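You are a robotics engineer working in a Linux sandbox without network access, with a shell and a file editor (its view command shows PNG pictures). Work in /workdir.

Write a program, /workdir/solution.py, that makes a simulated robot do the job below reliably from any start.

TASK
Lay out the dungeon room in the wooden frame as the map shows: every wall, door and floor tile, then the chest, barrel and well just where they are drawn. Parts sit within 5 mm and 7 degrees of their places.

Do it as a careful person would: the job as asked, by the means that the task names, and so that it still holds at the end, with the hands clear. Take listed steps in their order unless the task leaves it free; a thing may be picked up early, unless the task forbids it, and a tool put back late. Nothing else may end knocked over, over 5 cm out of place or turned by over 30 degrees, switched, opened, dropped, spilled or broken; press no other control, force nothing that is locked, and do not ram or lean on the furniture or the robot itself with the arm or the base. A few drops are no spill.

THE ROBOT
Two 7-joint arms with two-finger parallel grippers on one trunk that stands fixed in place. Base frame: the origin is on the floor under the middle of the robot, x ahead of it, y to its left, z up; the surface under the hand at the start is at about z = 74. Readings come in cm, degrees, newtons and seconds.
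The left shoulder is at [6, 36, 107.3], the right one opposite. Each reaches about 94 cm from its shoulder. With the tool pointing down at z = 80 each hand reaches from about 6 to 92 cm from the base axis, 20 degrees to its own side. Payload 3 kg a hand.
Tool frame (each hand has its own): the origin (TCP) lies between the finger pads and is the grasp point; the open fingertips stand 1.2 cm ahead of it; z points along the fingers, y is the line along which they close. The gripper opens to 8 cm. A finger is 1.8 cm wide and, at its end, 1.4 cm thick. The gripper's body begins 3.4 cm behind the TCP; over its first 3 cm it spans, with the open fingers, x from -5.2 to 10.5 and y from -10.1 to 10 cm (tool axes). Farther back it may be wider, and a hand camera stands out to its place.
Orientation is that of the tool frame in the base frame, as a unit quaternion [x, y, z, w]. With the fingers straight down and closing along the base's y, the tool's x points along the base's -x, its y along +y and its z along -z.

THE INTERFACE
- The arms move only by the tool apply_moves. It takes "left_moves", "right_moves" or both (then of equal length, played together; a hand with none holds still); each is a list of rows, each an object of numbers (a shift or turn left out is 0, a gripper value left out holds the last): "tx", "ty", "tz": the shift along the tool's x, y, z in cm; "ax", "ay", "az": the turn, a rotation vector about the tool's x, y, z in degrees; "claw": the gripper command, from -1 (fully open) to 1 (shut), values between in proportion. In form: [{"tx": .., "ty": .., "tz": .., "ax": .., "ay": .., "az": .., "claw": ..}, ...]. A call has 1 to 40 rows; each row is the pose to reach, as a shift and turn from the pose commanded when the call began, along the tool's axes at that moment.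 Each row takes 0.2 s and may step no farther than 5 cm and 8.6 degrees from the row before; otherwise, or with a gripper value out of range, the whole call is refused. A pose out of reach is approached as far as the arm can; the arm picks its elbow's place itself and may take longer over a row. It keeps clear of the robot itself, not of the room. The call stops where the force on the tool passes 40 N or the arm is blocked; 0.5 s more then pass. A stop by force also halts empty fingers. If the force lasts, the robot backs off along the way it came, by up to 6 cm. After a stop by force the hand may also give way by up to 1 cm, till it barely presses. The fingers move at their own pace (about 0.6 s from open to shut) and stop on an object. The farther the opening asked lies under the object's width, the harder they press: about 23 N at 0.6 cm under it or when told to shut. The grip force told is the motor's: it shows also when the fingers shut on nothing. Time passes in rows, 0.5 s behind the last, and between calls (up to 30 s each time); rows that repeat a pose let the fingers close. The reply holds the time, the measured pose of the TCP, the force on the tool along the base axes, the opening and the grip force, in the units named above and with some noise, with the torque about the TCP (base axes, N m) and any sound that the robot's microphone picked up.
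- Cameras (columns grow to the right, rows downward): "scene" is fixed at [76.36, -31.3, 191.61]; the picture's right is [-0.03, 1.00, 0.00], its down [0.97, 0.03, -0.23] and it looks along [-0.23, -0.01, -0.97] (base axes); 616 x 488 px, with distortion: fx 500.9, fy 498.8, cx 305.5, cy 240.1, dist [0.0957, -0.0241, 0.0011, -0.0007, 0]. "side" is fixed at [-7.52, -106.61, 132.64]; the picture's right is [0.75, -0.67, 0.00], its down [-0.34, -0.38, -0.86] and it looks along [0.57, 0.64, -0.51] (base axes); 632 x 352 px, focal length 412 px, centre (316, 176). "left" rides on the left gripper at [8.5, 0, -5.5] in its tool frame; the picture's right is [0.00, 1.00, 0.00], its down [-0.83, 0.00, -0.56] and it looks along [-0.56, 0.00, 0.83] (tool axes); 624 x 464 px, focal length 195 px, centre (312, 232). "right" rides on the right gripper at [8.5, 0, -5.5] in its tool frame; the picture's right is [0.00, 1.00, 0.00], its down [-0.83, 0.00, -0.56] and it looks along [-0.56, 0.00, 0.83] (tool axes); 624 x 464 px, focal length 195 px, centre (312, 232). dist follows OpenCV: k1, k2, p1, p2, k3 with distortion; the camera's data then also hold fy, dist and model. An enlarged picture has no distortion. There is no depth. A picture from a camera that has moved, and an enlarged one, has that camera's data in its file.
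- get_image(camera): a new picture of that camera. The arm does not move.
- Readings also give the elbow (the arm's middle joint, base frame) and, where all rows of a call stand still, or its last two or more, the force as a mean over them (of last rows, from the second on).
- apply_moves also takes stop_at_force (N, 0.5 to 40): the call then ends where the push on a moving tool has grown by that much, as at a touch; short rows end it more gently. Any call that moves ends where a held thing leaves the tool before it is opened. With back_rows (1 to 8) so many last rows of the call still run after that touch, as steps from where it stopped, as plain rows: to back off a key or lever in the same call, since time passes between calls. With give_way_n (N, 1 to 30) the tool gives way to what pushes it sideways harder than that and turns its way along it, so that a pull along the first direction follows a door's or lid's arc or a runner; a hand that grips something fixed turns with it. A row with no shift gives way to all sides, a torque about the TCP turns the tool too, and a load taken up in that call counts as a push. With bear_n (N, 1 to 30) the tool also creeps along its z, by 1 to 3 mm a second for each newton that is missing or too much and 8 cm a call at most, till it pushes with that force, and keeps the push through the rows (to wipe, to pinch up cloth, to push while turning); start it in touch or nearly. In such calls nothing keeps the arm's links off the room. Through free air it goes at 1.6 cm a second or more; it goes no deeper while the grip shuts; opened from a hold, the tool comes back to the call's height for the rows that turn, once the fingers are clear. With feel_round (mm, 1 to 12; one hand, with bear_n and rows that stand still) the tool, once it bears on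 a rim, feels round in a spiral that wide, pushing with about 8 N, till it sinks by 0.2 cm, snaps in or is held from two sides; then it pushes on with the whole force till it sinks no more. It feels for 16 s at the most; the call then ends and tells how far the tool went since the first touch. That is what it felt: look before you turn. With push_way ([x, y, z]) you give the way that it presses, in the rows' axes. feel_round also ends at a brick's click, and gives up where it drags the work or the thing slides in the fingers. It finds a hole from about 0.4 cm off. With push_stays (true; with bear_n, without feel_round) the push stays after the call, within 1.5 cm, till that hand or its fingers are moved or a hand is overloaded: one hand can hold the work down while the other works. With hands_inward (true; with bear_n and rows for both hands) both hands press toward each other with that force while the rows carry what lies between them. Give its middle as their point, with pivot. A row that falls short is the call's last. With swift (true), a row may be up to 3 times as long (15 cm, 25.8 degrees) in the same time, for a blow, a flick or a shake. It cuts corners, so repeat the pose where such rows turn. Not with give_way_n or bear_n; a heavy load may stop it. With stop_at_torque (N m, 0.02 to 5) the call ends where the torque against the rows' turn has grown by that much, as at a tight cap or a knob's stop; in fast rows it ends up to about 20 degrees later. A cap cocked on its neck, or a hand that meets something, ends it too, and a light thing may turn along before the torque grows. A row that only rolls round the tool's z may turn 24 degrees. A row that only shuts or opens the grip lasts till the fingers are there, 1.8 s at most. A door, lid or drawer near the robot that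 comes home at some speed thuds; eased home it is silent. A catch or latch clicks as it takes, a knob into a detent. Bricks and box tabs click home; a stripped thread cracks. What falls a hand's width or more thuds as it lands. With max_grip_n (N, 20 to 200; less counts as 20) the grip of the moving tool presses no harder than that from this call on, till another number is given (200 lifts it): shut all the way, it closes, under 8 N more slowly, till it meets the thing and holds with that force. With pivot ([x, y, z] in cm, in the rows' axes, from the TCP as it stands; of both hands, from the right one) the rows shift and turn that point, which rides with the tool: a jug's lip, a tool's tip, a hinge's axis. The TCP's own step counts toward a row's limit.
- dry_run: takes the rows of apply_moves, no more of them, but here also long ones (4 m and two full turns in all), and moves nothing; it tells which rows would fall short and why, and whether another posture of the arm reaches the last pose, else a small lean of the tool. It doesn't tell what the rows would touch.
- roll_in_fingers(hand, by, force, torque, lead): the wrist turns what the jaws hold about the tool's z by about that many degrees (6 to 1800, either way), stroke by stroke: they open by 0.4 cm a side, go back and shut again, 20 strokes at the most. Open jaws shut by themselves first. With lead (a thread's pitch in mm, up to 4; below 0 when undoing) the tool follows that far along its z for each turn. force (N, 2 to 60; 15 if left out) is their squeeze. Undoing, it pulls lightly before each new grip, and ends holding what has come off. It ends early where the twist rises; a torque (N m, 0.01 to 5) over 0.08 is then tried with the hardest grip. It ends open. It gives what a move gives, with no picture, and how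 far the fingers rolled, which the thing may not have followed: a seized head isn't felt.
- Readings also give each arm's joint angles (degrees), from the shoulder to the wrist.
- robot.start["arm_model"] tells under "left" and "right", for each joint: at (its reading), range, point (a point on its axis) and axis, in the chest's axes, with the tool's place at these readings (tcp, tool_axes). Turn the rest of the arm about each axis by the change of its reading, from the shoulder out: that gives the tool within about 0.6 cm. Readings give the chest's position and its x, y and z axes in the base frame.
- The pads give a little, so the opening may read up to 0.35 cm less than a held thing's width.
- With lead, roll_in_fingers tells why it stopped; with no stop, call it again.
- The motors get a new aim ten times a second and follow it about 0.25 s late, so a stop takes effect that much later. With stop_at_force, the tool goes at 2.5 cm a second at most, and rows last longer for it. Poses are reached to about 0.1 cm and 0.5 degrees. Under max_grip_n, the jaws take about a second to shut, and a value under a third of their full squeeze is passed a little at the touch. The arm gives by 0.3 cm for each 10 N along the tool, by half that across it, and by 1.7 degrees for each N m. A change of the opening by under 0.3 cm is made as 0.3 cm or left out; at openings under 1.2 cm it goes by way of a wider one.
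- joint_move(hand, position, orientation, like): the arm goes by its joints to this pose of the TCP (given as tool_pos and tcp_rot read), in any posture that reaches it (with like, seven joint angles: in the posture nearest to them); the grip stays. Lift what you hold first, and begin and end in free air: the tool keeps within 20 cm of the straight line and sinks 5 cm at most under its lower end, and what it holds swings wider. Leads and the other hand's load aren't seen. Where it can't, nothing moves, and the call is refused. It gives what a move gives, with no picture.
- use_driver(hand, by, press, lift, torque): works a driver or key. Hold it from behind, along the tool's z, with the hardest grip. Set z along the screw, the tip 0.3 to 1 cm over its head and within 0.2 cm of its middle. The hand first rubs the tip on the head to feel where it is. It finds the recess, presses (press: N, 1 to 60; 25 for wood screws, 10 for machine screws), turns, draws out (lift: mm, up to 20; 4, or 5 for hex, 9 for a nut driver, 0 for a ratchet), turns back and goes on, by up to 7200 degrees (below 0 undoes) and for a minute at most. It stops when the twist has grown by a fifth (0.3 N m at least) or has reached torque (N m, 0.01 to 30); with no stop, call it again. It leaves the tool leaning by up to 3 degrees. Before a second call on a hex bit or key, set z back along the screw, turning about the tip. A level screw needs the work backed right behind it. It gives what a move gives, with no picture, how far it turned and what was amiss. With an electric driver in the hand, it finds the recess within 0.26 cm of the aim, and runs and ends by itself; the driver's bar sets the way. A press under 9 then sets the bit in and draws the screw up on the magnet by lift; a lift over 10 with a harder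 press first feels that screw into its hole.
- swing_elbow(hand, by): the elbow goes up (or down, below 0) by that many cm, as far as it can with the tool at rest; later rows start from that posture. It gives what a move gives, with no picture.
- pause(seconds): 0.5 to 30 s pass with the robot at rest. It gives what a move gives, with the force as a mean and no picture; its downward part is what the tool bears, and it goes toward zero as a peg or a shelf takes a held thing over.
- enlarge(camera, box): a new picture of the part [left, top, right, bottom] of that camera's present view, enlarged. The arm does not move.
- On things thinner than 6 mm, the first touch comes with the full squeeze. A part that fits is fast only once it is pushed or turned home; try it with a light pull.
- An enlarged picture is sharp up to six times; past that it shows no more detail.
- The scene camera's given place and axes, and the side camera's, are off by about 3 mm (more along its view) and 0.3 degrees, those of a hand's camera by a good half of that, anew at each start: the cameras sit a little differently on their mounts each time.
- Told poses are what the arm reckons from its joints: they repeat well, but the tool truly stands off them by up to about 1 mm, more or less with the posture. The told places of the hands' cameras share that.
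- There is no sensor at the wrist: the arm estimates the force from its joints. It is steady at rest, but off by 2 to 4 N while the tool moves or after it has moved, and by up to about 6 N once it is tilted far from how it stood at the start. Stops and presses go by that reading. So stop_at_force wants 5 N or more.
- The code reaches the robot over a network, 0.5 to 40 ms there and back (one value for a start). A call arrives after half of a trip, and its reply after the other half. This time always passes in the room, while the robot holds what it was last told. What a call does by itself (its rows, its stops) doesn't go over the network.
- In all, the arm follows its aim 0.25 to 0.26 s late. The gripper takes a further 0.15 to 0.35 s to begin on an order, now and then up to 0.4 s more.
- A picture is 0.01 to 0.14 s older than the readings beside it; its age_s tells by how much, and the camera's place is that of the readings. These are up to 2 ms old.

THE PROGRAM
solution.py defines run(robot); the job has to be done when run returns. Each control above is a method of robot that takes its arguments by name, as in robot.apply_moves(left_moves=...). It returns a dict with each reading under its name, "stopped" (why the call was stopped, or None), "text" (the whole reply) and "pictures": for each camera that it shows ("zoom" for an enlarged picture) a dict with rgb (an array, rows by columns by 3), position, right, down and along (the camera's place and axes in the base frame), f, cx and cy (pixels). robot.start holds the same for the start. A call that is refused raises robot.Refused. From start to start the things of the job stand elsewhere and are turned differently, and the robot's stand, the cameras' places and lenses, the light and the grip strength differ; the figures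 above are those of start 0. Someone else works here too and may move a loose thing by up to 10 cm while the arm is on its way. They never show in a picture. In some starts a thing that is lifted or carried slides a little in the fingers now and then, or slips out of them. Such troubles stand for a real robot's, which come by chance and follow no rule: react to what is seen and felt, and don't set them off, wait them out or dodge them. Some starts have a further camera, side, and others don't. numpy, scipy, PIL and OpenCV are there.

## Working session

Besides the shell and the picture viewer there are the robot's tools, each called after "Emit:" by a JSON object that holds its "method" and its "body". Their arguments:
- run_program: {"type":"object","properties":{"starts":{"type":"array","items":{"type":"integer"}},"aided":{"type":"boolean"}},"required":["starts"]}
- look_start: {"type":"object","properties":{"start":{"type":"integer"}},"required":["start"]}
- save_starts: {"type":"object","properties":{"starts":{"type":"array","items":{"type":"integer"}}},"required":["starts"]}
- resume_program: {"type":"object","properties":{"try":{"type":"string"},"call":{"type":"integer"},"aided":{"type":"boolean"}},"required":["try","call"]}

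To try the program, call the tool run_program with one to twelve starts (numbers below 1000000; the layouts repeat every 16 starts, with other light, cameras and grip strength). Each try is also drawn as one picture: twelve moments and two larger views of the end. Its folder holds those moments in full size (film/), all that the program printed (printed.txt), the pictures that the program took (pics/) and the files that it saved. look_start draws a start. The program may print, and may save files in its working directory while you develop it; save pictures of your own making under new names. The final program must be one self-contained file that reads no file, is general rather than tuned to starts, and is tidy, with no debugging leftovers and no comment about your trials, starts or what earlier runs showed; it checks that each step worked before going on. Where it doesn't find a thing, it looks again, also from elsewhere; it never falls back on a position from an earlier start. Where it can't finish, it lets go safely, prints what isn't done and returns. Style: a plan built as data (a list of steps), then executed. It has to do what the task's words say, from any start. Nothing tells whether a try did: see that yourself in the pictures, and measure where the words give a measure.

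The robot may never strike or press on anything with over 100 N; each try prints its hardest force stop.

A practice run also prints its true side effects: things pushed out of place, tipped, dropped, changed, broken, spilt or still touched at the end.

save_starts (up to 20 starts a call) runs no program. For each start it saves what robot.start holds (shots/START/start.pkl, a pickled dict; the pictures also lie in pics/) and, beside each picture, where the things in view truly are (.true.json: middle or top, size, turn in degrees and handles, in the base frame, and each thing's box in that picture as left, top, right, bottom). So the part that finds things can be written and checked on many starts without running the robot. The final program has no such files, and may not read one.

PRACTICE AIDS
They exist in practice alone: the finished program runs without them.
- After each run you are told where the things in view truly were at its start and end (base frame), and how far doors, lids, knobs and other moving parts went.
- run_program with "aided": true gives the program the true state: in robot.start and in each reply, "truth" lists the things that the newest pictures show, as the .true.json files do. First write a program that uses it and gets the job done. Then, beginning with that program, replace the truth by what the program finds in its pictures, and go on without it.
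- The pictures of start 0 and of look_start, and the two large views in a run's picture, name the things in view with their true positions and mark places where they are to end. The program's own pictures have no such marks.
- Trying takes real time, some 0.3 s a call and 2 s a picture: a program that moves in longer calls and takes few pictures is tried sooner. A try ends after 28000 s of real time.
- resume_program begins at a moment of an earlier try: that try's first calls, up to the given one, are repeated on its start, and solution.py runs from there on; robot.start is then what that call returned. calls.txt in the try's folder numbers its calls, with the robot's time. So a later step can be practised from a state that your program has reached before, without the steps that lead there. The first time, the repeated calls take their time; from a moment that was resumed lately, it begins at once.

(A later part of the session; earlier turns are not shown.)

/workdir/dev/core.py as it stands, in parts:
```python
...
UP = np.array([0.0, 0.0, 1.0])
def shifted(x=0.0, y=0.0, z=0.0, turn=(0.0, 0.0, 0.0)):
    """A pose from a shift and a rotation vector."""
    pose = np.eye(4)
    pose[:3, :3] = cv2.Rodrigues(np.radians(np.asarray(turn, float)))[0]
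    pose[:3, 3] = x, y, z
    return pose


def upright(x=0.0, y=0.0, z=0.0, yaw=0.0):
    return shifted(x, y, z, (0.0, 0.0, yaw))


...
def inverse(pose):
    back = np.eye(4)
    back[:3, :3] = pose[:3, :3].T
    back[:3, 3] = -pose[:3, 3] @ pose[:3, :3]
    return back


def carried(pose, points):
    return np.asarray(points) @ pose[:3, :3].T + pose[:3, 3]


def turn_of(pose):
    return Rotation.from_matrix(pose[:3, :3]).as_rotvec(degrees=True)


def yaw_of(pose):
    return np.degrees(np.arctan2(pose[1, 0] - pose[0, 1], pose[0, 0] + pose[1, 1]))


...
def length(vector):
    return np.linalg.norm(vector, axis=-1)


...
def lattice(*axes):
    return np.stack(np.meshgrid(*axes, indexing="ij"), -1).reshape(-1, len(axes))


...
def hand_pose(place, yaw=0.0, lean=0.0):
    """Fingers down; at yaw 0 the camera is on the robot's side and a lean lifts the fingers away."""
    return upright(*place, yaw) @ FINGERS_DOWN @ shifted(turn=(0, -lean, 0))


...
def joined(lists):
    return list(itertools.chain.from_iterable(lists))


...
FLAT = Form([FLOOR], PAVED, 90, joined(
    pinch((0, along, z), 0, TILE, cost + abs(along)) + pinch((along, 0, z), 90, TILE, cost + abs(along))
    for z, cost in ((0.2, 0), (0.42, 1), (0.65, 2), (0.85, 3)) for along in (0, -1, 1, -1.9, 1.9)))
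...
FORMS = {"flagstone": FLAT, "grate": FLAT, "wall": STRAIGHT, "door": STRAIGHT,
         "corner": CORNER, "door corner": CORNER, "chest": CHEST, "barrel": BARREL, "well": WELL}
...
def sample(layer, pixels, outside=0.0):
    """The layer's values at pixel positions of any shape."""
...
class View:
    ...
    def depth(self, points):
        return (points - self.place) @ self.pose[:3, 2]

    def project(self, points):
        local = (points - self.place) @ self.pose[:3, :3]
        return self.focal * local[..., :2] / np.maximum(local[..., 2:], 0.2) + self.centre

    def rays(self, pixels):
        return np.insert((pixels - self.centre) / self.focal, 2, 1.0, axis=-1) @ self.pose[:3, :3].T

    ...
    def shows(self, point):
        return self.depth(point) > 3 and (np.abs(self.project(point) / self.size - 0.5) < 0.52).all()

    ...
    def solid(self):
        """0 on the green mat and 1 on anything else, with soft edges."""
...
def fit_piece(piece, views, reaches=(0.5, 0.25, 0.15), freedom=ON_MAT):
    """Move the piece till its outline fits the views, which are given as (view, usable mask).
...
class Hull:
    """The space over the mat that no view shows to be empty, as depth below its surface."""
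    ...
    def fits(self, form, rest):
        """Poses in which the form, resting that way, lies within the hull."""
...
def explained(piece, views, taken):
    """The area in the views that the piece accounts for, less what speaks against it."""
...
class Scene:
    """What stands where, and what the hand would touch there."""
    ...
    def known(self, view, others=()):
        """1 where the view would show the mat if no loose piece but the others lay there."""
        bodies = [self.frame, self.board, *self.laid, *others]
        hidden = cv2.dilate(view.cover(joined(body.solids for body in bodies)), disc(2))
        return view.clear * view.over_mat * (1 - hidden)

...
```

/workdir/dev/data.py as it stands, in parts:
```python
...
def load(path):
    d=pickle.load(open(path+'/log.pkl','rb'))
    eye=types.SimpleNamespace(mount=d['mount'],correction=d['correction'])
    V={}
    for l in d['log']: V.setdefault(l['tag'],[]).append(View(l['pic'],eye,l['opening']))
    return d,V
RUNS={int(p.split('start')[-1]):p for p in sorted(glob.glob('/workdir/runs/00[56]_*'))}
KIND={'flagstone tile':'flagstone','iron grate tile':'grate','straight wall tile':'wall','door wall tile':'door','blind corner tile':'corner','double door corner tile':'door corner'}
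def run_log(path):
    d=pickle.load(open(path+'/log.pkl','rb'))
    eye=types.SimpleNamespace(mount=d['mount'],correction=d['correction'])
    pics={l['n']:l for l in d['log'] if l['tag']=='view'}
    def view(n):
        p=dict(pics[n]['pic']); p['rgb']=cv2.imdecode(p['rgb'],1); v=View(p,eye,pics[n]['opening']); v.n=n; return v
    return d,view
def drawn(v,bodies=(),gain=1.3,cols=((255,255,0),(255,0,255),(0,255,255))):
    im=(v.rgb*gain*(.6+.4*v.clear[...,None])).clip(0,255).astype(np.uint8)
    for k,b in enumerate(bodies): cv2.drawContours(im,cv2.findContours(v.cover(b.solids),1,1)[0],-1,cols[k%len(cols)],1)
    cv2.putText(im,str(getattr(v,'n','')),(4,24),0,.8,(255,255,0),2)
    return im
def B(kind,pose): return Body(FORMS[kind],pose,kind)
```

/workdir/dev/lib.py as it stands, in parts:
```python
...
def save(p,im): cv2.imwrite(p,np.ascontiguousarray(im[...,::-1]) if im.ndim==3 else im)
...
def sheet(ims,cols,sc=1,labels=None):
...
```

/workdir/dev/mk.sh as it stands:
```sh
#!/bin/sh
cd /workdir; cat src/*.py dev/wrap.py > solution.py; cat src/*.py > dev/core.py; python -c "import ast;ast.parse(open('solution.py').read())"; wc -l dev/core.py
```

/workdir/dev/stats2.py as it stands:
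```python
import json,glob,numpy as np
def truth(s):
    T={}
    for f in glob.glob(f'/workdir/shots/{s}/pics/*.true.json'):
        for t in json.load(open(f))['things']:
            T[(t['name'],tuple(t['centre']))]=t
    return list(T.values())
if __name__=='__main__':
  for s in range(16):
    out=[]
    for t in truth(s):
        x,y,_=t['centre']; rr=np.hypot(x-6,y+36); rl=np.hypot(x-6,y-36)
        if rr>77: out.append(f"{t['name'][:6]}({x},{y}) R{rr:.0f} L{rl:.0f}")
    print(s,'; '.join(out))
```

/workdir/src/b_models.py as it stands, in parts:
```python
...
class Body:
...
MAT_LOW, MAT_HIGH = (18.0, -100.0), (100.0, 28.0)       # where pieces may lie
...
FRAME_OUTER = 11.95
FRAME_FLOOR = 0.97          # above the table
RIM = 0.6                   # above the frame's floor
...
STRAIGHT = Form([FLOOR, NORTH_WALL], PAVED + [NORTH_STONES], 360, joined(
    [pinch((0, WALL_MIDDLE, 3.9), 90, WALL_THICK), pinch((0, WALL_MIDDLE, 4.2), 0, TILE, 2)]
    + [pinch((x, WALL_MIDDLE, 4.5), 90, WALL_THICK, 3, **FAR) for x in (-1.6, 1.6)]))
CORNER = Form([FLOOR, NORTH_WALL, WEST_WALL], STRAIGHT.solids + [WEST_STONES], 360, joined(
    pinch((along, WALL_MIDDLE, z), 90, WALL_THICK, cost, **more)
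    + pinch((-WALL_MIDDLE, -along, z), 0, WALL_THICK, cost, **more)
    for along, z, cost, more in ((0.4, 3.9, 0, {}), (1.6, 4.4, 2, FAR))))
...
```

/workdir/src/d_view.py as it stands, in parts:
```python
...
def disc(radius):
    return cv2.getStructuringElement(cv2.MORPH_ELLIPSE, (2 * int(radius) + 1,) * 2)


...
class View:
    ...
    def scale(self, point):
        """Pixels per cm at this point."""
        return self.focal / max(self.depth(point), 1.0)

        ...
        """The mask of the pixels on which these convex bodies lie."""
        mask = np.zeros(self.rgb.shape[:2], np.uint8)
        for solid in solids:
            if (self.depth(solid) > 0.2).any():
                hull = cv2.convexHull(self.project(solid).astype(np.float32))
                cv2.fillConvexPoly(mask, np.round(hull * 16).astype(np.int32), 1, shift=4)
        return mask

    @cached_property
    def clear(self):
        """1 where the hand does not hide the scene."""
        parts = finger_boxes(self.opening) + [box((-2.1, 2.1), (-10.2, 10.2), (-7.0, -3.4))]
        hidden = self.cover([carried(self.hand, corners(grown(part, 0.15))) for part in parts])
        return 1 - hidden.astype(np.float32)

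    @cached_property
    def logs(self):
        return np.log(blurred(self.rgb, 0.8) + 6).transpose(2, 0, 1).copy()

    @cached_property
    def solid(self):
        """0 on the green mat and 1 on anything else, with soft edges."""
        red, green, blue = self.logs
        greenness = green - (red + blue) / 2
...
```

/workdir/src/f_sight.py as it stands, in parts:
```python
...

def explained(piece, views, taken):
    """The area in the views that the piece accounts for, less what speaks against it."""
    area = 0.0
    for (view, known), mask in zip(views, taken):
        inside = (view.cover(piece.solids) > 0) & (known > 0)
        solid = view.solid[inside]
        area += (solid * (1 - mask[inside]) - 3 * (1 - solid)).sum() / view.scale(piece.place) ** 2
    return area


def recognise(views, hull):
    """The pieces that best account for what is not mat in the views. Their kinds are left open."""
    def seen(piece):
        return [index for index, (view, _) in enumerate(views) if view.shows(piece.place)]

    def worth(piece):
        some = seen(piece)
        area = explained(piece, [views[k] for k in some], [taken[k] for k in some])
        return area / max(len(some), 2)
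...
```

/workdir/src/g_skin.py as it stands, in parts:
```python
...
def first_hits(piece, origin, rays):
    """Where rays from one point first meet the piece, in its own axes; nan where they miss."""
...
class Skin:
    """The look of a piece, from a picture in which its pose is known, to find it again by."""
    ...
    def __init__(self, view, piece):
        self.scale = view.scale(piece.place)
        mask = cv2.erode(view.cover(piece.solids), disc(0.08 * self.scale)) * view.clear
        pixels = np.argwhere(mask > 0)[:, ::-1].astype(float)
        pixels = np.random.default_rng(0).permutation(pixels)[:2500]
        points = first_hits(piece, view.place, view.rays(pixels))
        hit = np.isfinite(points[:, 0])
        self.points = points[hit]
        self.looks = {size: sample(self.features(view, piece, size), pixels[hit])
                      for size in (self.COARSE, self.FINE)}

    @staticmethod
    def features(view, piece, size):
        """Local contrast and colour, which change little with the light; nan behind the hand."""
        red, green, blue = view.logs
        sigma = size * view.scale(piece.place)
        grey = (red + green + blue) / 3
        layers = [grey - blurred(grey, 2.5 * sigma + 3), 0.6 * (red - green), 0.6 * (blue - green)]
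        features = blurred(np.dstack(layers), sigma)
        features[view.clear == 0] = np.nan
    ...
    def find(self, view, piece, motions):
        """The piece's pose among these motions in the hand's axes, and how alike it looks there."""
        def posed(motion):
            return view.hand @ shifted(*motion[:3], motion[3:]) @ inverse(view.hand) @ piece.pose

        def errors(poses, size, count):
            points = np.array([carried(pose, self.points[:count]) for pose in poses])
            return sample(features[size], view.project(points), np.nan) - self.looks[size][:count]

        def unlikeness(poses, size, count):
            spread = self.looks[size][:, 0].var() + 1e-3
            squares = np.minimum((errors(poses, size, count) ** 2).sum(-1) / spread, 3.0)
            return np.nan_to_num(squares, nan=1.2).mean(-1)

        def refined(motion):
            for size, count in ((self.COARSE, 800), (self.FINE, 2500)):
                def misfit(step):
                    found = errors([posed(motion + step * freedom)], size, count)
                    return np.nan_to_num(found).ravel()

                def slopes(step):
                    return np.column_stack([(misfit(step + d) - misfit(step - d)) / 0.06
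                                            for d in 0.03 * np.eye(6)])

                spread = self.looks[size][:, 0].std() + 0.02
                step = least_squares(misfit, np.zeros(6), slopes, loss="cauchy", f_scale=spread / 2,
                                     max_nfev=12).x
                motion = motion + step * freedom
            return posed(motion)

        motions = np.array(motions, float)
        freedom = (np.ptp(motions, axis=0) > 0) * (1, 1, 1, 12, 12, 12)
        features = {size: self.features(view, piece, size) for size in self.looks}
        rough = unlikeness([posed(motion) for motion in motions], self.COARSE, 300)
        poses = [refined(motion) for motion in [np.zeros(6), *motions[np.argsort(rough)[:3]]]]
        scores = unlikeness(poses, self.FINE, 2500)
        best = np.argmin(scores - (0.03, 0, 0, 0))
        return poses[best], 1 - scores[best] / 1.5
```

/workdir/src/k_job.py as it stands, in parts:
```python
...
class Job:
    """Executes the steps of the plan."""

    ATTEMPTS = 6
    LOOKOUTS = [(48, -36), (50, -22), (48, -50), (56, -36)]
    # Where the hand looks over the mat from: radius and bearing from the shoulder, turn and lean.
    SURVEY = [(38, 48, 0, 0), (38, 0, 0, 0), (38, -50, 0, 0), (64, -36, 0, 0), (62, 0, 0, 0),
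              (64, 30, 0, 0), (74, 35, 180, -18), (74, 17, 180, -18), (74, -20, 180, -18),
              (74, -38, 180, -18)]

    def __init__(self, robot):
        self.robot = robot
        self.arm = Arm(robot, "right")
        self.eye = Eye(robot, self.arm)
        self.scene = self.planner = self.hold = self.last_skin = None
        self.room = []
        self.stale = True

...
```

View /workdir/dev/o.png

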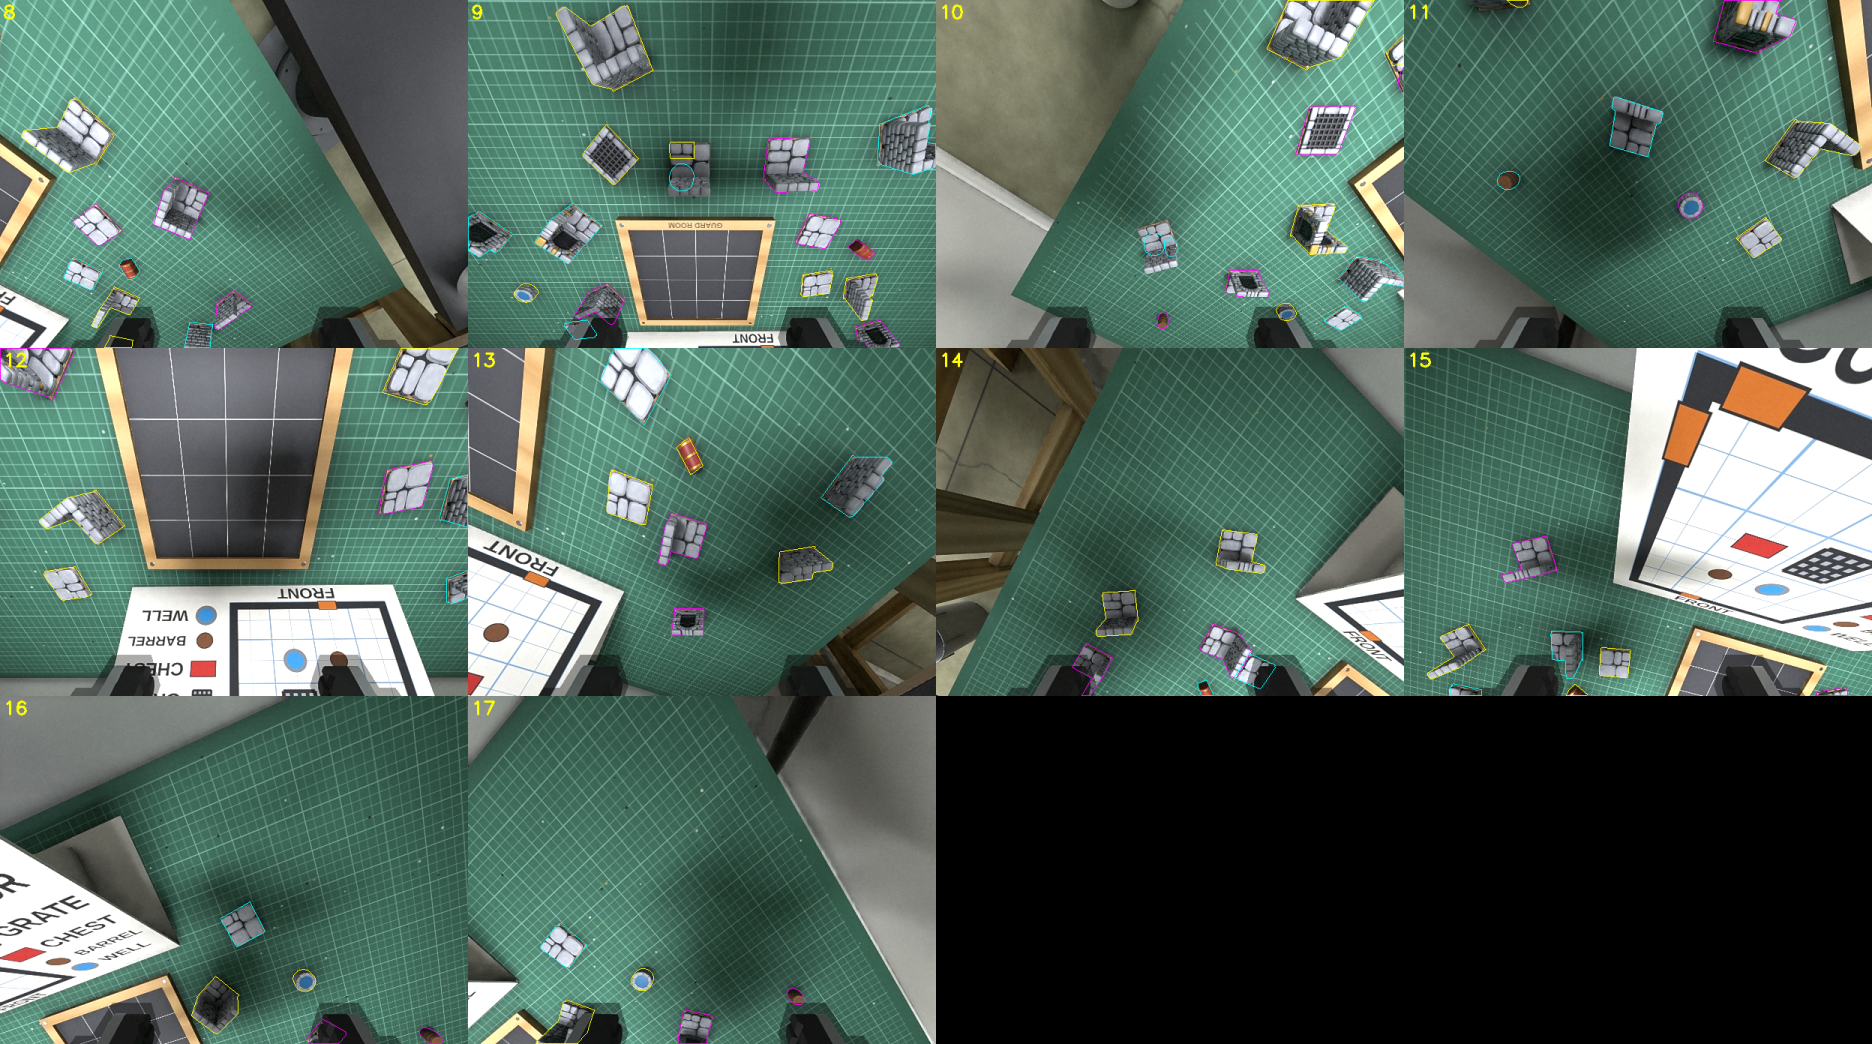

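```bash
cd /workdir && cat > dev/t14.py <<'E'
from data import *
d,view=run_log('runs/007_start0')
v0=view(9)
sh=np.array([6,-36,107.3])
def fake(hand):
    v=view(9); v.told=hand@d['mount']; v.hand=hand; v.pose=v.told; v.__dict__['clear']=v0.clear; return v
xs,ys=np.arange(15,100.),np.arange(-105,35.)
P=lattice(xs,ys,[74.])
def cover(S):
    n=np.zeros(len(P))
    for r,b,t,l,z in S:
        v=fake(hand_pose(carried(upright(*sh[:2],74+z,b),(r,0,0)),b+t,l))
        ok=np.ones(len(P),bool)
        for dx,dy,dz in((2,2,0),(-2,-2,0),(2,-2,0),(-2,2,0),(0,0,5)):
            ok&=(sample(v.clear,v.project(P+(dx,dy,dz)))>.9)&(v.depth(P)>3)
        n+=ok&(length(P-v.place)<50)
    return n.reshape(len(xs),len(ys))
A=[(38, 48, 0, 0,26), (38, 0, 0, 0,26), (38, -50, 0, 0,26), (64, -36, 0, 0,26), (62, 0, 0, 0,26),(64, 30, 0, 0,26), (74, 35, 180, -18,26), (74, 17, 180, -18,26), (74, -20, 180, -18,26),(74, -38, 180, -18,26)]
Bs=[(36,b,0,0,26) for b in (56,28,0,-28,-56)]+[(52,b,0,0,26) for b in (-48,-18,18,48)]+[(64,b,0,0,26) for b in (32,-36)]+A[6:]
ims=[]
pts=np.array([t['centre'] for s in range(16) for t in truth(s)])
for S in (A,Bs):
    n=cover(S); im=np.array([(255,0,0),(255,160,0),(255,255,0),(0,200,0),(0,120,255),(120,120,255)],np.uint8)[n.clip(0,5).astype(int)]
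    im=cv2.resize(im,None,fx=5,fy=5,interpolation=0)
    for p in pts: cv2.circle(im,(int((p[1]+105)*5),int((p[0]-15)*5)),2,(0,0,0),-1)
    ims.append(im)
lib.save('dev/o.png',lib.sheet(ims,2))
print(pts.min(0),pts.max(0))
E
python dev/t14.py
```

```text
[ 29.2 -87.3  74.4] [90.4 13.2 76.9]
```

View /workdir/dev/o.png

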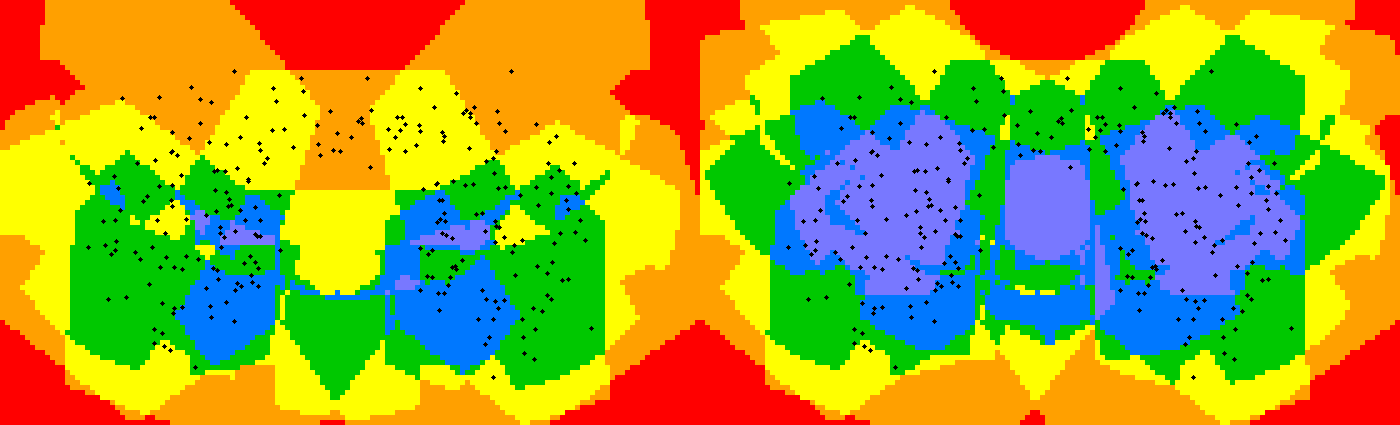

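```bash
cd /workdir && python - <<'E'
import re
p='src/k_job.py'; s=open(p).read()
old=s[s.index("    SURVEY = ["):s.index("    def __init__(self, robot):\n        self.robot = robot\n        self.arm")]
new='''    SURVEY = ([(34, bearing, 0, 0) for bearing in (-56, -28, 0, 28, 56)]
              + [(52, bearing, 0, 0) for bearing in (48, 18, -18, -48)] + [(64, -36, 0, 0), (64, 32, 0, 0)]
              + [(74, bearing, 180, -18) for bearing in (35, 17, -20, -38)])

'''
s=s.replace(old,new); open(p,'w').write(s)
p='src/g_skin.py'; s=open(p).read()
old=s[s.index("        points = first_hits(piece, view.place"):s.index("    @staticmethod")]
new='''        points = first_hits(piece, view.place, view.rays(pixels))
        looks = [sample(self.features(view, piece, size), pixels) for size in (self.COARSE, self.FINE)]
        valid = np.isfinite(np.hstack([points, *looks])).all(1)
        self.points = points[valid]
        self.looks = {self.COARSE: looks[0][valid], self.FINE: looks[1][valid]}

'''
s=s.replace(old,new)
old=s[s.index("        def refined(motion):"):s.index("        features = {size: self.features")]
new='''        def refined(motion):
            for size, count in [(self.COARSE, 800)] * 6 + [(self.FINE, 2500)] * 6:
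                probes = np.vstack([np.zeros(6), steps, -steps])
                here, *around = errors([posed(motion + probe) for probe in probes], size, count)
                slopes = np.subtract(*np.split(np.array(around), 2)) / 2
                valid = np.isfinite(slopes.sum(0) + here).all(-1)
                weights = 1 / np.sqrt(1 + 4 * (here[valid] ** 2).sum(-1, keepdims=True) / spreads[size])
                slopes = (slopes[:, valid] * weights).reshape(len(steps), -1)
                normal = slopes @ slopes.T
                change = np.linalg.solve(normal + (1e-3 * normal.trace() + 1e-9) * np.eye(len(steps)),
                                         slopes @ (here[valid] * weights).ravel())
                motion = motion - np.clip(change, -6, 6) @ steps
            return posed(motion)

        motions = np.array(motions, float)
        steps = np.diag([0.03, 0.03, 0.03, 0.5, 0.5, 0.5])[np.ptp(motions, axis=0) > 0]
        spreads = {size: looks[:, 0].var() + 1e-3 for size, looks in self.looks.items()}
'''
s=s.replace(old,new)
s=s.replace('''            spread = self.looks[size][:, 0].var() + 1e-3
            squares = np.minimum((errors(poses, size, count) ** 2).sum(-1) / spread, 3.0)''','''            squares = np.minimum((errors(poses, size, count) ** 2).sum(-1) / spreads[size], 3.0)''')
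open(p,'w').write(s)
E
cat > dev/t15.py <<'E'
from data import *
import time
d,view=run_log('runs/007_start0')
f=[l for l in d['log'] if l['tag']=='fit'][-1]
v0=view(f['view']); v1=view(f['view']+1)
p=B(f['kind'],f['pose']); sk=Skin(v0,p); print(len(sk.points))
p.pose=v1.hand@inverse(v0.hand)@p.pose; P0=p.pose
for m in [(0,0,0,0,0,0),(.5,0,.3,0,8,0),(-.8,0,-.5,0,-14,0)]:
  p.pose=v1.hand@shifted(*m[:3],m[3:])@inverse(v1.hand)@P0
  for M in (Skin.IN_FINGERS,Skin.LET_GO):
    t=time.time(); T,l=sk.find(v1,p,M); D=inverse(v1.hand)@T@inverse(P0)@v1.hand
    print(round(l,2),D[:3,3].round(3),turn_of(D).round(2),round(time.time()-t,2))
E
python dev/t15.py
```

```text
2494
0.81 [ 0.051  0.    -0.041] [-0.    0.06  0.  ] 2.03
0.81 [ 0.031  0.003 -0.027] [-0.   -0.    0.04] 0.48
0.81 [ 0.067  0.    -0.053] [-0.    0.15  0.  ] 1.03
0.62 [ 0.454  0.011 -0.332] [-0.06  8.    0.89] 0.49
0.81 [ 0.043  0.    -0.035] [-0.    0.02  0.  ] 1.62
0.52 [-0.804  0.014  0.687] [ -0.17 -14.    -1.36] 0.48
```

```bash
cd /workdir && cat dev/t10.py
```

```text
from data import *
import time
class FakeArm(Arm):
    def __init__(s): s.shoulder=np.array([6,-36,107.3]); s.pose=hand_pose((55,-36,100)); s.opening=8; s.hand='right'
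    def reaches(s,*g): return True
D=Drawing({(0, 2), (3, 3), (2, 0)},{(2, 1)},{'chest':(2.6,2.6,90),'barrel':(-2.58,2.58,0),'well':(-2.58,-2.58,0)})
class Sim(Job):
    def __init__(s,sc):
        s.arm=FakeArm(); s.scene=sc; s.planner=Planner(sc,s.arm); s.hold=None; s.stale=False; s.notes=[]
    def move(s,*g,**k): s.arm.pose=g[-1]; s.hold and setattr(s.hold.piece,'pose',g[-1]@inverse(s.hold.hand))
    def go(s,goal,opening=None):
        r=s.planner.route(goal,max(s.arm.opening,opening or 0),s.hold and s.hold.piece)
        if r is None: raise Stuck('no route')
        if len(r)>3: s.notes.append('detour')
        s.move(goal); s.arm.opening=opening or s.arm.opening
    def take(s,p,g):
        h=p.pose@g.before; s.go(s.planner.backed_off(h),g.opening); s.move(h); s.hold=Hold(p,g,g.pose,None); s.scene.loose.remove(p); s.move(raised(h,HEADROOM+.5))
        if hand_tilt(h)>1 or g.cost: s.notes.append(f'{p.kind}{p.place[:2].round()} lean {hand_tilt(h):.0f} c{g.cost} s{g.skew} lw{s.arm.leeway(h):.1f}')
    def put(s,way):
        H=way.hands(s.hold.hand); s.go(H[0]); s.move(H[-1]); p=s.hold.piece; s.hold=None; s.move(raised(H[0],1.5))
        if not way.precise: s.notes.append(f'ASIDE {p.kind} {p.place[:2].round()}')
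        elif way.cost: s.notes.append(f'tip {way.cost*4}'); p.pose=upright(*p.place[:2],s.scene.frame.place[2],yaw_of(p.pose))
        return p
    def find_again(s,*a): pass
    last_skin=None
import os
def scene_of(st):
    f=f'/workdir/dev/cache{st}.pkl'
    if not os.path.exists(f):
        d,V=load(RUNS[st]); sc=Scene(d['frame'],d['board']); sc.recognise(V['survey']+V['map']+V['first'])
        pickle.dump((d['frame'],d['board'],[(p.kind,p.pose) for p in sc.loose if p.kind in PROPS]),open(f,'wb'))
    fr,b,props=pickle.load(open(f,'rb')); sc=Scene(fr,b)
    sc.loose=[Body(FORMS[k],p,k) for k,p in props]+[Body(FORMS[KIND[T['name']]],upright(*T['centre'][:2],sc.table,T['yaw']),KIND[T['name']]) for T in truth(st)]
    return sc
if __name__=='__main__':
  for st in (map(int,sys.argv[1:]) if sys.argv[1:] else RUNS):
    sc=scene_of(st)
    j=Sim(sc); plan=build_plan(D); t=time.time()
    j.room = [Body(FORMS[step.kind], sc.frame.pose @ upright(*step.place)) for step in plan if isinstance(step, Lay) and step.kind not in PROPS]
    try:
        for step in plan: {Lay:j.lay,Push:j.push,KeepInReach:j.keep_in_reach}[type(step)](step)
    except (Trouble,Stuck) as e: j.notes.append(f'FAIL {step} {e}')
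    print(st,round(time.time()-t),j.notes)
```

```bash
cd /workdir && python -m cProfile -s cumtime dev/t10.py 0 2>&1 | head -40 | cut -c1-160
```

```text
0 21 []
         6775166 function calls (6757272 primitive calls) in 24.494 seconds

   Ordered by: cumulative time

   ncalls  tottime  percall  cumtime  percall filename:lineno(function)
    540/1    0.018    0.000   24.512   24.512 {built-in method builtins.exec}
        1    0.001    0.001   24.512   24.512 t10.py:1(<module>)
       19    0.001    0.000   13.698    0.721 core.py:1550(lay)
      240    0.048    0.000   12.004    0.050 core.py:1091(blockers)
87024/87000    0.168    0.000   11.946    0.000 {built-in method builtins.any}
    55023    0.186    0.000   11.771    0.000 core.py:239(touches)
    85585    0.236    0.000   11.310    0.000 core.py:236(gap_to)
       22    0.240    0.011   11.243    0.511 core.py:1184(best_move)
    35176    0.059    0.000    9.632    0.000 core.py:1097(<genexpr>)
       39    0.001    0.000    9.393    0.241 t10.py:11(go)
       39    0.006    0.000    9.391    0.241 core.py:1222(route)
    85585    3.200    0.000    8.624    0.000 core.py:125(gap_to_boxes)
        3    0.001    0.000    7.176    2.392 core.py:1582(keep_in_reach)
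       19    0.000    0.000    5.371    0.283 t10.py:19(put)
7170/7158    0.035    0.000    5.338    0.001 functools.py:1009(__get__)
     7140    0.180    0.000    5.199    0.001 core.py:168(before)
       19    0.002    0.000    4.407    0.232 core.py:1526(cleared_move)
   313904    4.222    0.000    4.222    0.000 {method 'reduce' of 'numpy.ufunc' objects}
       19    0.001    0.000    3.919    0.206 t10.py:16(take)
    651/1    0.009    0.000    3.493    3.493 <frozen importlib._bootstrap>:1349(_find_and_load)
    649/1    0.006    0.000    3.493    3.493 <frozen importlib._bootstrap>:1304(_find_and_load_unlocked)
    622/1    0.005    0.000    3.493    3.493 <frozen importlib._bootstrap>:911(_load_unlocked)
    509/1    0.003    0.000    3.492    3.492 <frozen importlib._bootstrap_external>:1017(exec_module)
   1536/3    0.004    0.000    3.492    1.164 <frozen importlib._bootstrap>:480(_call_with_frames_removed)
        2    0.000    0.000    3.491    1.746 data.py:1(<module>)
    56380    0.663    0.000    3.349    0.000 core.py:34(shifted)
   133345    0.287    0.000    3.199    0.000 core.py:86(length)
        2    0.002    0.001    3.152    1.576 core.py:1(<module>)
       72    0.010    0.000    3.131    0.043 __init__.py:1(<module>)
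    27365    0.144    0.000    3.010    0.000 core.py:107(corners)
    27522    0.185    0.000    2.898    0.000 core.py:98(lattice)
   133345    1.198    0.000    2.878    0.000 _linalg.py:2623(norm)
    85799    0.096    0.000    2.588    0.000 {method 'max' of 'numpy.ndarray' objects}
    85799    0.048    0.000    2.492    0.000 _methods.py:41(_amax)
```

```bash
cd /workdir && cat runs/007_start0/calls.txt | cut -c1-100 | tail -32
```

```text
20 33.5 s swing_elbow
21 33.6 s enlarge
22 36.5 s apply_moves
23 36.5 s enlarge
24 39.8 s apply_moves
25 40.8 s swing_elbow
26 40.9 s enlarge
27 43.8 s apply_moves
28 43.9 s enlarge
29 47.4 s apply_moves
30 47.4 s enlarge
31 50.7 s apply_moves
32 50.7 s enlarge
33 57.2 s apply_moves
34 58.4 s swing_elbow
35 58.4 s enlarge
36 61.3 s apply_moves
37 61.3 s enlarge
38 65.3 s apply_moves
39 65.3 s enlarge
40 68.1 s apply_moves
41 68.1 s enlarge
42 86.0 s dry_run
43 86.2 s dry_run
44 92.0 s apply_moves
45 92.0 s enlarge
46 96.3 s apply_moves
47 98.0 s apply_moves
48 98.0 s enlarge
49 99.4 s apply_moves
50 102.7 s apply_moves
51 102.7 s enlarge
```

```bash
cd /workdir && dev/mk.sh
```

```text
1629 dev/core.py
```

Emit:
{"method": "run_program", "body": {"starts": [0]}}

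```text
start 0: the program ran to its end; ended at 616 s after 268 calls; force stops 0; side effects: none; picture: runs/008_start0/film.png
truly, at the start (base frame, cm): flagstone tile middle [62.7, -14.5, 74.4], turned 11.0 degrees; iron grate tile middle [40.9, -48.1, 74.4], turned 131.0 degrees; flagstone tile middle [51.7, -17.5, 74.4], turned -11.0 degrees; flagstone tile middle [76.3, -63.0, 74.4], turned 100.0 degrees; straight wall tile middle [63.5, -5.9, 76.9], turned -167.0 degrees; double door corner tile middle [50.8, -55.4, 76.9], turned 133.0 degrees; blind corner tile middle [38.4, -10.9, 76.9], turned -160.0 degrees; straight wall tile middle [41.7, -37.6, 76.9], turned -90.0 degrees; straight wall tile middle [47.6, 9.8, 76.9], turned -176.0 degrees; door wall tile middle [52.0, -70.4, 76.9], turned 39.0 degrees; straight wall tile middle [41.1, -25.0, 76.9], turned -88.0 degrees; straight wall tile middle [34.4, -73.1, 76.9], turned -121.0 degrees; straight wall tile middle [59.0, 11.0, 76.9], turned 130.0 degrees; blind corner tile middle [66.3, -54.9, 76.9], turned 29.0 degrees; door wall tile middle [76.6, 1.7, 76.9], turned 119.0 degrees; blind corner tile middle [30.6, -44.7, 76.9], turned -159.0 degrees
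truly, at the end (base frame, cm): flagstone tile middle [64.2, -34.0, 75.3], turned 0.0 degrees; iron grate tile middle [40.9, -48.1, 74.4], turned 131.0 degrees; flagstone tile middle [64.5, -34.3, 76.2], turned 0.0 degrees; flagstone tile middle [64.2, -34.0, 77.1], turned 90.0 degrees; straight wall tile middle [63.5, -5.9, 76.9], turned -167.0 degrees; double door corner tile middle [50.8, -55.4, 76.9], turned 133.0 degrees; blind corner tile middle [38.4, -10.9, 76.9], turned -160.0 degrees; straight wall tile middle [41.7, -37.6, 76.9], turned -90.0 degrees; straight wall tile middle [47.6, 9.8, 76.9], turned -176.0 degrees; door wall tile middle [52.0, -70.4, 76.9], turned 39.0 degrees; straight wall tile middle [41.1, -25.0, 76.9], turned -88.0 degrees; straight wall tile middle [34.4, -73.1, 76.9], turned -121.0 degrees; straight wall tile middle [59.0, 11.0, 76.9], turned 130.0 degrees; blind corner tile middle [66.3, -54.9, 76.9], turned 29.0 degrees; door wall tile middle [76.6, 1.7, 76.9], turned 119.0 degrees; blind corner tile middle [30.6, -44.7, 76.9], turned -159.0 degrees
flagstone: the flagstone has turned too far in the fingers
flagstone: the flagstone has turned too far in the fingers
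flagstone: the flagstone has turned too far in the fingers
flagstone: no flagstone was found
flagstone: no flagstone was found
flagstone: no flagstone was found
Stopped: the flagstone could not be put in place. Not done: flagstone, grate, flagstone, flagstone, flagstone, chest, barrel, well, wall, wall, door, wall, wall, wall, wall, door, corner, door corner, corner, corner, chest, barrel, well
```

```bash
cd /workdir && cut -c1-260 runs/008_start0/log.txt | head -50
```

```text
[25 p8] STEP Lay flagstone [2.6 2.6 0.  0. ]
[81 p23] recognise 17s 19 [('corner', 38.4, -10.8, -159.2, 0.0), ('corner', 30.6, -44.7, -157.5, 0.0), ('wall', 41.1, -24.9, -88.0, 0.0), ('wall', 34.4, -73.0, -121.9, 0.0), ('door corner', 50.8, -55.2, 133.0, 0.0), ('wall', 41.6, -37.5, -90.0, 0.0), ('wall', 
[81 p23]  move 11.0s ('flagstone', array([ 62.7, -14.4]), 'hand', array([  0.,   0., 100.]), '->', array([ 63.7, -34.4]), array([ 0.,  0., 90.]), 'w', 5.08, 'c', 0.0, 0.0, [])
[105 p24]   fit 0.98 moved [-0.07  0.03  0.    0.    0.    0.53]
[110 p24]   grip 0 -> 5.0 23.4 [0.8, 0.4, -1.5]
[110 p25]   fit 0.97 moved [-0.02  0.04  0.08  0.    0.   -0.22]
[115 p26]   skin 0.81 1.5s in hand axes [ 0.07  0.   -0.04  0.    0.16 -0.  ] at [ 2.97  2.93  2.25 -0.07  0.08  0.05]
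[115 p26] TROUBLE the flagstone has turned too far in the fingers
[125 p26]   SOUND ['heard: thud']
[180 p41] recognise 14s 18 [('corner', 38.4, -10.8, -159.4, 0.0), ('wall', 41.6, -37.5, -89.9, 0.0), ('corner', 30.6, -44.7, -156.8, 0.0), ('wall', 41.1, -24.9, -87.8, 0.0), ('wall', 34.4, -73.0, -121.7, 0.0), ('door corner', 50.7, -55.3, 133.3, 0.0), ('wall',
[180 p41]  move 9.0s ('flagstone', array([ 51.7, -17.5]), 'hand', array([ 0., -0., 79.]), '->', array([ 63.7, -34.4]), array([ 0.,  0., 90.]), 'w', 5.08, 'c', 0.0, 0.0, [])
[202 p42]   fit 0.97 moved [-0.05  0.03  0.    0.    0.   -0.31]
[208 p42]   grip 0 -> 5.0 22.4 [-0.7, 0.3, 0.1]
[208 p43]   fit 0.97 moved [ 0.03 -0.04  0.07  0.    0.   -0.02]
[213 p44]   skin 0.83 1.3s in hand axes [ 0.02 -0.   -0.03 -0.   -0.08  0.  ] at [ 3.    3.    2.19  0.16 -0.23  0.17]
[213 p44] TROUBLE the flagstone has turned too far in the fingers
[283 p59] recognise 13s 17 [('corner', 30.6, -44.6, -157.8, 0.0), ('corner', 38.4, -10.8, -159.2, 0.0), ('door corner', 50.8, -55.2, 133.0, 0.0), ('wall', 41.1, -24.9, -87.9, 0.0), ('wall', 34.4, -73.0, -121.9, 0.0), ('wall', 41.6, -37.5, -90.4, 0.0), ('corner
[304 p60] recognise 11s 17 [('corner', 30.6, -44.6, -157.8, 0.0), ('corner', 38.4, -10.8, -159.2, 0.0), ('door corner', 50.8, -55.2, 133.0, 0.0), ('wall', 34.4, -73.0, -121.9, 0.0), ('wall', 41.1, -24.9, -87.9, 0.0), ('wall', 41.6, -37.5, -90.4, 0.0), ('corner
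[304 p60]  move 7.9s ('flagstone', array([ 76.3, -62.8]), 'hand', array([ 0.,  0., 99.]), '->', array([ 63.7, -34.4]), array([ 0.,  0., 90.]), 'w', 5.08, 'c', 0.0, 0.0, [])
[323 p61]   fit 0.95 moved [-0.04 -0.06  0.    0.    0.   -0.39]
[329 p61]   grip 0 -> 5.0 22.6 [0.9, 1.0, -0.7]
[329 p62]   fit 0.93 moved [ 0.01 -0.08  0.09  0.    0.    0.13]
[335 p63]   skin 0.86 0.7s in hand axes [-0.07 -0.    0.03  0.   -0.03 -0.  ] at [ 3.17  3.07  2.14 -0.06 -0.26 -0.09]
[338 p63]   STOP stopped in row 3 (right hand): the force on the tool changed by as much as was asked; the commanded pose now lies on the row's line, as far along as the tool got [ 64.21 -33.94  78.09] [-0.7, 1.7, 1.2] 5.0 [-14.3, 35.1, 15.4, 118.0, -18.8, 29.
[338 p64]   skin 0.86 0.6s in hand axes [ 0.03  0.   -0.01  0.    0.33 -0.  ] at [ 3.05  2.98  1.79 -0.39  0.06 -0.09]
[338 p64]   seat False [ 0.5   0.43  1.79 -0.39  0.06 -0.09] [-0.7, 1.7, 1.2]
[341 p65]   skin 0.87 0.6s in hand axes [ 0.03  0.   -0.04 -0.    0.33  0.  ] at [ 3.02  2.96  2.22 -0.23 -0.26 -0.09]
[341 p65] TROUBLE the flagstone has turned too far in the fingers
[351 p65]   SOUND ['heard: thud']
[408 p80] recognise 14s 16 [('wall', 41.1, -24.9, -88.7, 0.0), ('corner', 38.5, -10.7, -159.8, 0.0), (None, 30.6, -44.6, -158.3, 0.0), ('wall', 34.4, -72.9, -122.0, 0.0), ('wall', 41.6, -37.5, -90.3, 0.0), ('door', 50.7, -55.2, -136.7, 0.0), ('grate', 40.9, -4
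[430 p81] recognise 13s 16 [('corner', 38.5, -10.7, -159.8, 0.0), ('wall', 34.4, -72.9, -122.0, 0.0), ('corner', 30.6, -44.6, -158.1, 0.0), ('wall', 41.6, -37.5, -90.5, 0.0), ('wall', 41.1, -24.9, -88.8, 0.0), ('door', 50.7, -55.2, -136.7, 0.0), ('grate', 40.9
[430 p81] TROUBLE no flagstone was found
[513 p96] recognise 15s 16 [('corner', 38.4, -10.8, -159.1, 0.0), ('corner', 30.6, -44.7, -156.7, 0.0), ('wall', 41.1, -24.9, -88.3, 0.0), ('door corner', 50.8, -55.3, 133.2, 0.0), ('wall', 34.4, -73.0, -121.6, 0.0), ('wall', 41.6, -37.5, -89.9, 0.0), ('wall',
[513 p96] TROUBLE no flagstone was found
[594 p111] recognise 16s 16 [('corner', 38.4, -10.8, -159.3, 0.0), ('corner', 30.6, -44.7, -156.6, 0.0), ('wall', 41.1, -24.9, -88.1, 0.0), ('wall', 34.4, -72.9, -121.8, 0.0), ('door corner', 50.8, -55.2, 133.2, 0.0), ('wall', 41.6, -37.5, -90.1, 0.0), ('wall'
[594 p111] TROUBLE no flagstone was found
[616 p111] real time 755
```

```bash
cd /workdir && sed -i 's/^FRAME_FLOOR = 0.97 /FRAME_FLOOR = 0.9  /' src/b_models.py && cat > dev/t16.py <<'E'
from data import *
d,view=run_log('runs/008_start0')
sv=[l for l in d['log'] if l['tag']=='survey'][4]
sc=Scene(d['frame'],d['board']); V=[view(n) for n in sv['views']]
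masked=[(v,sc.known(v)) for v in V]
h=Hull(masked,MAT_LOW,MAT_HIGH,sc.table)
tr=Body(CORNER,upright(50.8,-55.3,sc.table,133))
for form in (STRAIGHT,CORNER):
  for p in h.fits(form,np.eye(4)):
    if length(p[:2,3]-(50.8,-55.3))<3:
        b=Body(form,p); vs=[m for m in masked if m[0].shows(b.place)]
        e0=explained(b,vs,[np.zeros(v.solid.shape) for v,_ in vs]); s=fit_piece(b,vs,(.5,.25))
        print(form is CORNER,p[:2,3],yaw_of(p),e0,s,b.place,yaw_of(b.pose),explained(b,vs,[np.zeros(v.solid.shape) for v,_ in vs]))
ims=[]
for v,k in masked:
    if v.shows(tr.place):
        im=drawn(v,[tr]); im[(v.solid<.5)&(k>0)]//=3; c=v.project(tr.place+2*UP); ims.append(cv2.getRectSubPix(im,(200,200),tuple(map(float,c))))
lib.save('dev/o.png',lib.sheet(ims,5,1.5))
E
python dev/t16.py
```

```text
False [ 50.8 -55.2] 135.0 164.16368265167247 0.6713197969543148 [ 50.639733   -55.24575744  74.05052941] 134.4856146951083 158.17468176867237
False [ 50.8 -55.2] -135.0 198.58577017844053 0.7478368355995055 [ 50.68380475 -55.24097179  74.05052941] -136.19788781793636 204.666287412707
True [ 50.8 -55.2] 135.0 199.95741460640664 0.7903055848261328 [ 50.65240799 -55.25738548  74.05052941] 134.40024809764628 203.7151119075042
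```

View /workdir/dev/o.png

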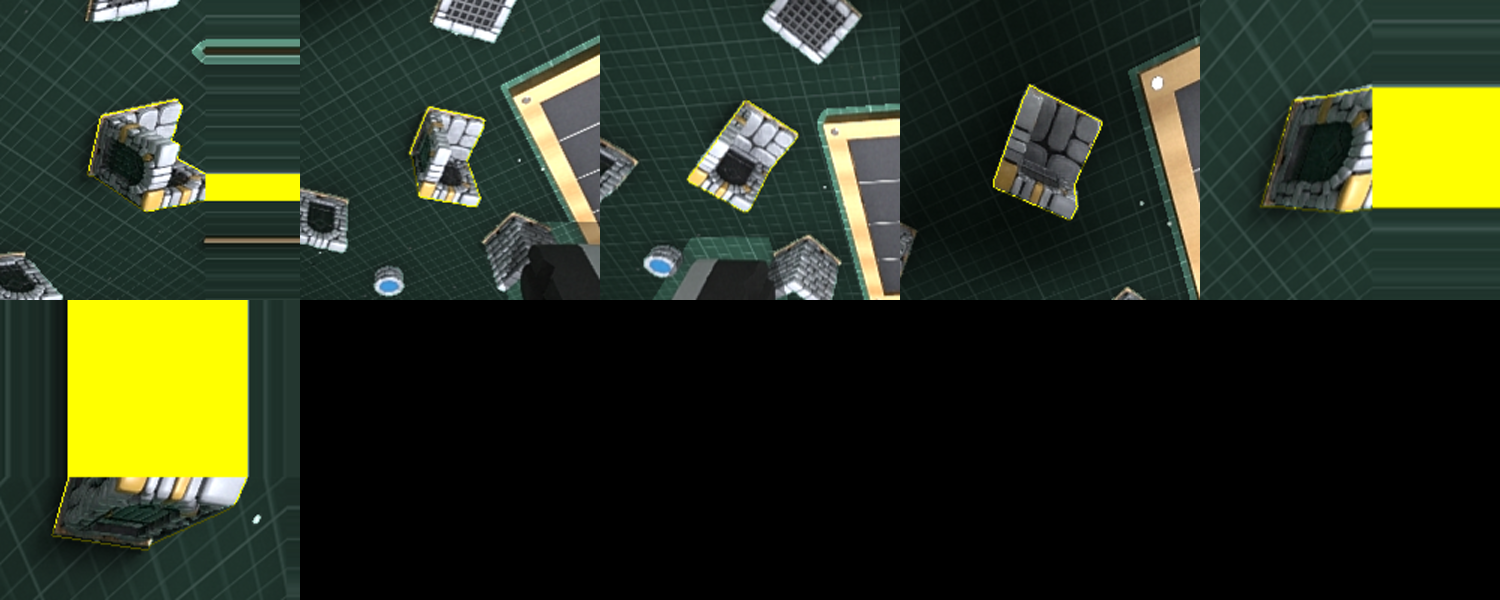

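```bash
cd /workdir && python - <<'E'
p='src/d_view.py'; s=open(p).read()
s=s.replace('''    @cached_property
    def over_mat(self):''','''    @cached_property
    def evidence(self):
        """1 well inside a thing, -3 well out on the mat and 0 along the edges between."""
        solid = np.uint8(self.solid > 0.5)
        return cv2.erode(solid, disc(1)) - 3.0 * cv2.erode(1 - solid, disc(2)).astype(np.float32)

    @cached_property
    def over_mat(self):''')
open(p,'w').write(s)
p='src/f_sight.py'; s=open(p).read()
old=s[s.index("def explained("):s.index("def recognise(")]
new='''def explained(piece, views, taken):
    """The area in the views that the piece accounts for, less what speaks against it."""
    area = 0.0
    for (view, known), mask in zip(views, taken):
        inside = (view.cover(piece.solids) > 0) & (known > 0)
        area += np.minimum(view.evidence[inside], 1 - mask[inside]).sum() / view.scale(piece.place) ** 2
    return area


'''
s=s.replace(old,new)
open(p,'w').write(s)
E
cat > dev/t17.py <<'E'
from data import *
import time
def sets():
    d,view=run_log('runs/008_start0')
    for sv in [l for l in d['log'] if l['tag']=='survey'][:5:2]: yield 0,Scene(d['frame'],d['board']),[view(n) for n in sv['views']]
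    for st in RUNS:
        d,V=load(RUNS[st]); yield st,Scene(d['frame'],d['board']),V['survey']
for st,sc,V in sets():
    masked=[(v,sc.known(v)) for v in V]; out=[]
    for T in truth(st):
        k=KIND[T['name']]; true=Body(FORMS[k],upright(*T['centre'][:2],sc.table,T['yaw']))
        vs=[m for m in masked if m[0].shows(true.place)]; z=[np.zeros(v.solid.shape,np.uint8) for v,_ in vs]
        others=[Body(FORMS[KIND[U['name']]],upright(*U['centre'][:2],sc.table,U['yaw'])) for U in truth(st) if U!=T]
        z=[v.cover(joined(o.solids for o in others)) for v,_ in vs]
        fit_piece(true,vs,(.5,.25)); e=explained(true,vs,z)
        if e<10: continue
        r=[explained(Body(f,true.pose@upright(yaw=y)),vs,z) for f in (FLAT,STRAIGHT,CORNER) for y in range(0,f.period,90) if f is not true.form or y]
        out.append((round(e-max(r),1),k,len(vs)))
    print(st,sorted(out)[:5])
E
python dev/t17.py 2>&1 | sed 's/np.float..//g'
```

```text
0 [((0.0), 'wall', 3), ((5.3), 'door corner', 6), ((11.7), 'corner', 4), ((22.0), 'corner', 5), ((27.5), 'wall', 7)]
0 [((0.4), 'wall', 3), ((9.6), 'door corner', 6), ((16.2), 'corner', 3), ((23.5), 'wall', 5), ((27.5), 'wall', 5)]
0 [((1.0), 'door corner', 6), ((3.5), 'wall', 4), ((9.9), 'corner', 4), ((12.3), 'corner', 5), ((17.2), 'corner', 9)]
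13 [((11.2), 'wall', 4), ((15.1), 'corner', 6), ((16.0), 'flagstone', 4), ((18.5), 'wall', 5), ((21.4), 'door corner', 6)]
6 [((0.0), 'door', 3), ((0.0), 'wall', 5), ((1.9), 'wall', 4), ((10.7), 'corner', 6), ((27.1), 'corner', 5)]
0 [((0.2), 'wall', 3), ((4.0), 'corner', 4), ((8.9), 'corner', 2), ((11.9), 'door corner', 7), ((14.6), 'wall', 3)]
10 [((8.1), 'door corner', 4), ((8.1), 'flagstone', 2), ((12.9), 'wall', 4), ((13.9), 'corner', 6), ((16.1), 'corner', 4)]
12 [((11.4), 'door corner', 4), ((11.4), 'wall', 4), ((16.7), 'corner', 6), ((17.8), 'door', 4), ((20.2), 'corner', 6)]
14 [((2.3), 'flagstone', 3), ((4.7), 'corner', 3), ((19.0), 'door corner', 8), ((24.0), 'wall', 5), ((25.4), 'wall', 5)]
2 [((5.6), 'grate', 5), ((18.7), 'wall', 4), ((23.7), 'corner', 4), ((25.2), 'door corner', 6), ((26.7), 'wall', 5)]
8 [((10.8), 'corner', 4), ((15.7), 'door', 4), ((21.8), 'wall', 3), ((23.7), 'corner', 5), ((24.2), 'wall', 4)]
```

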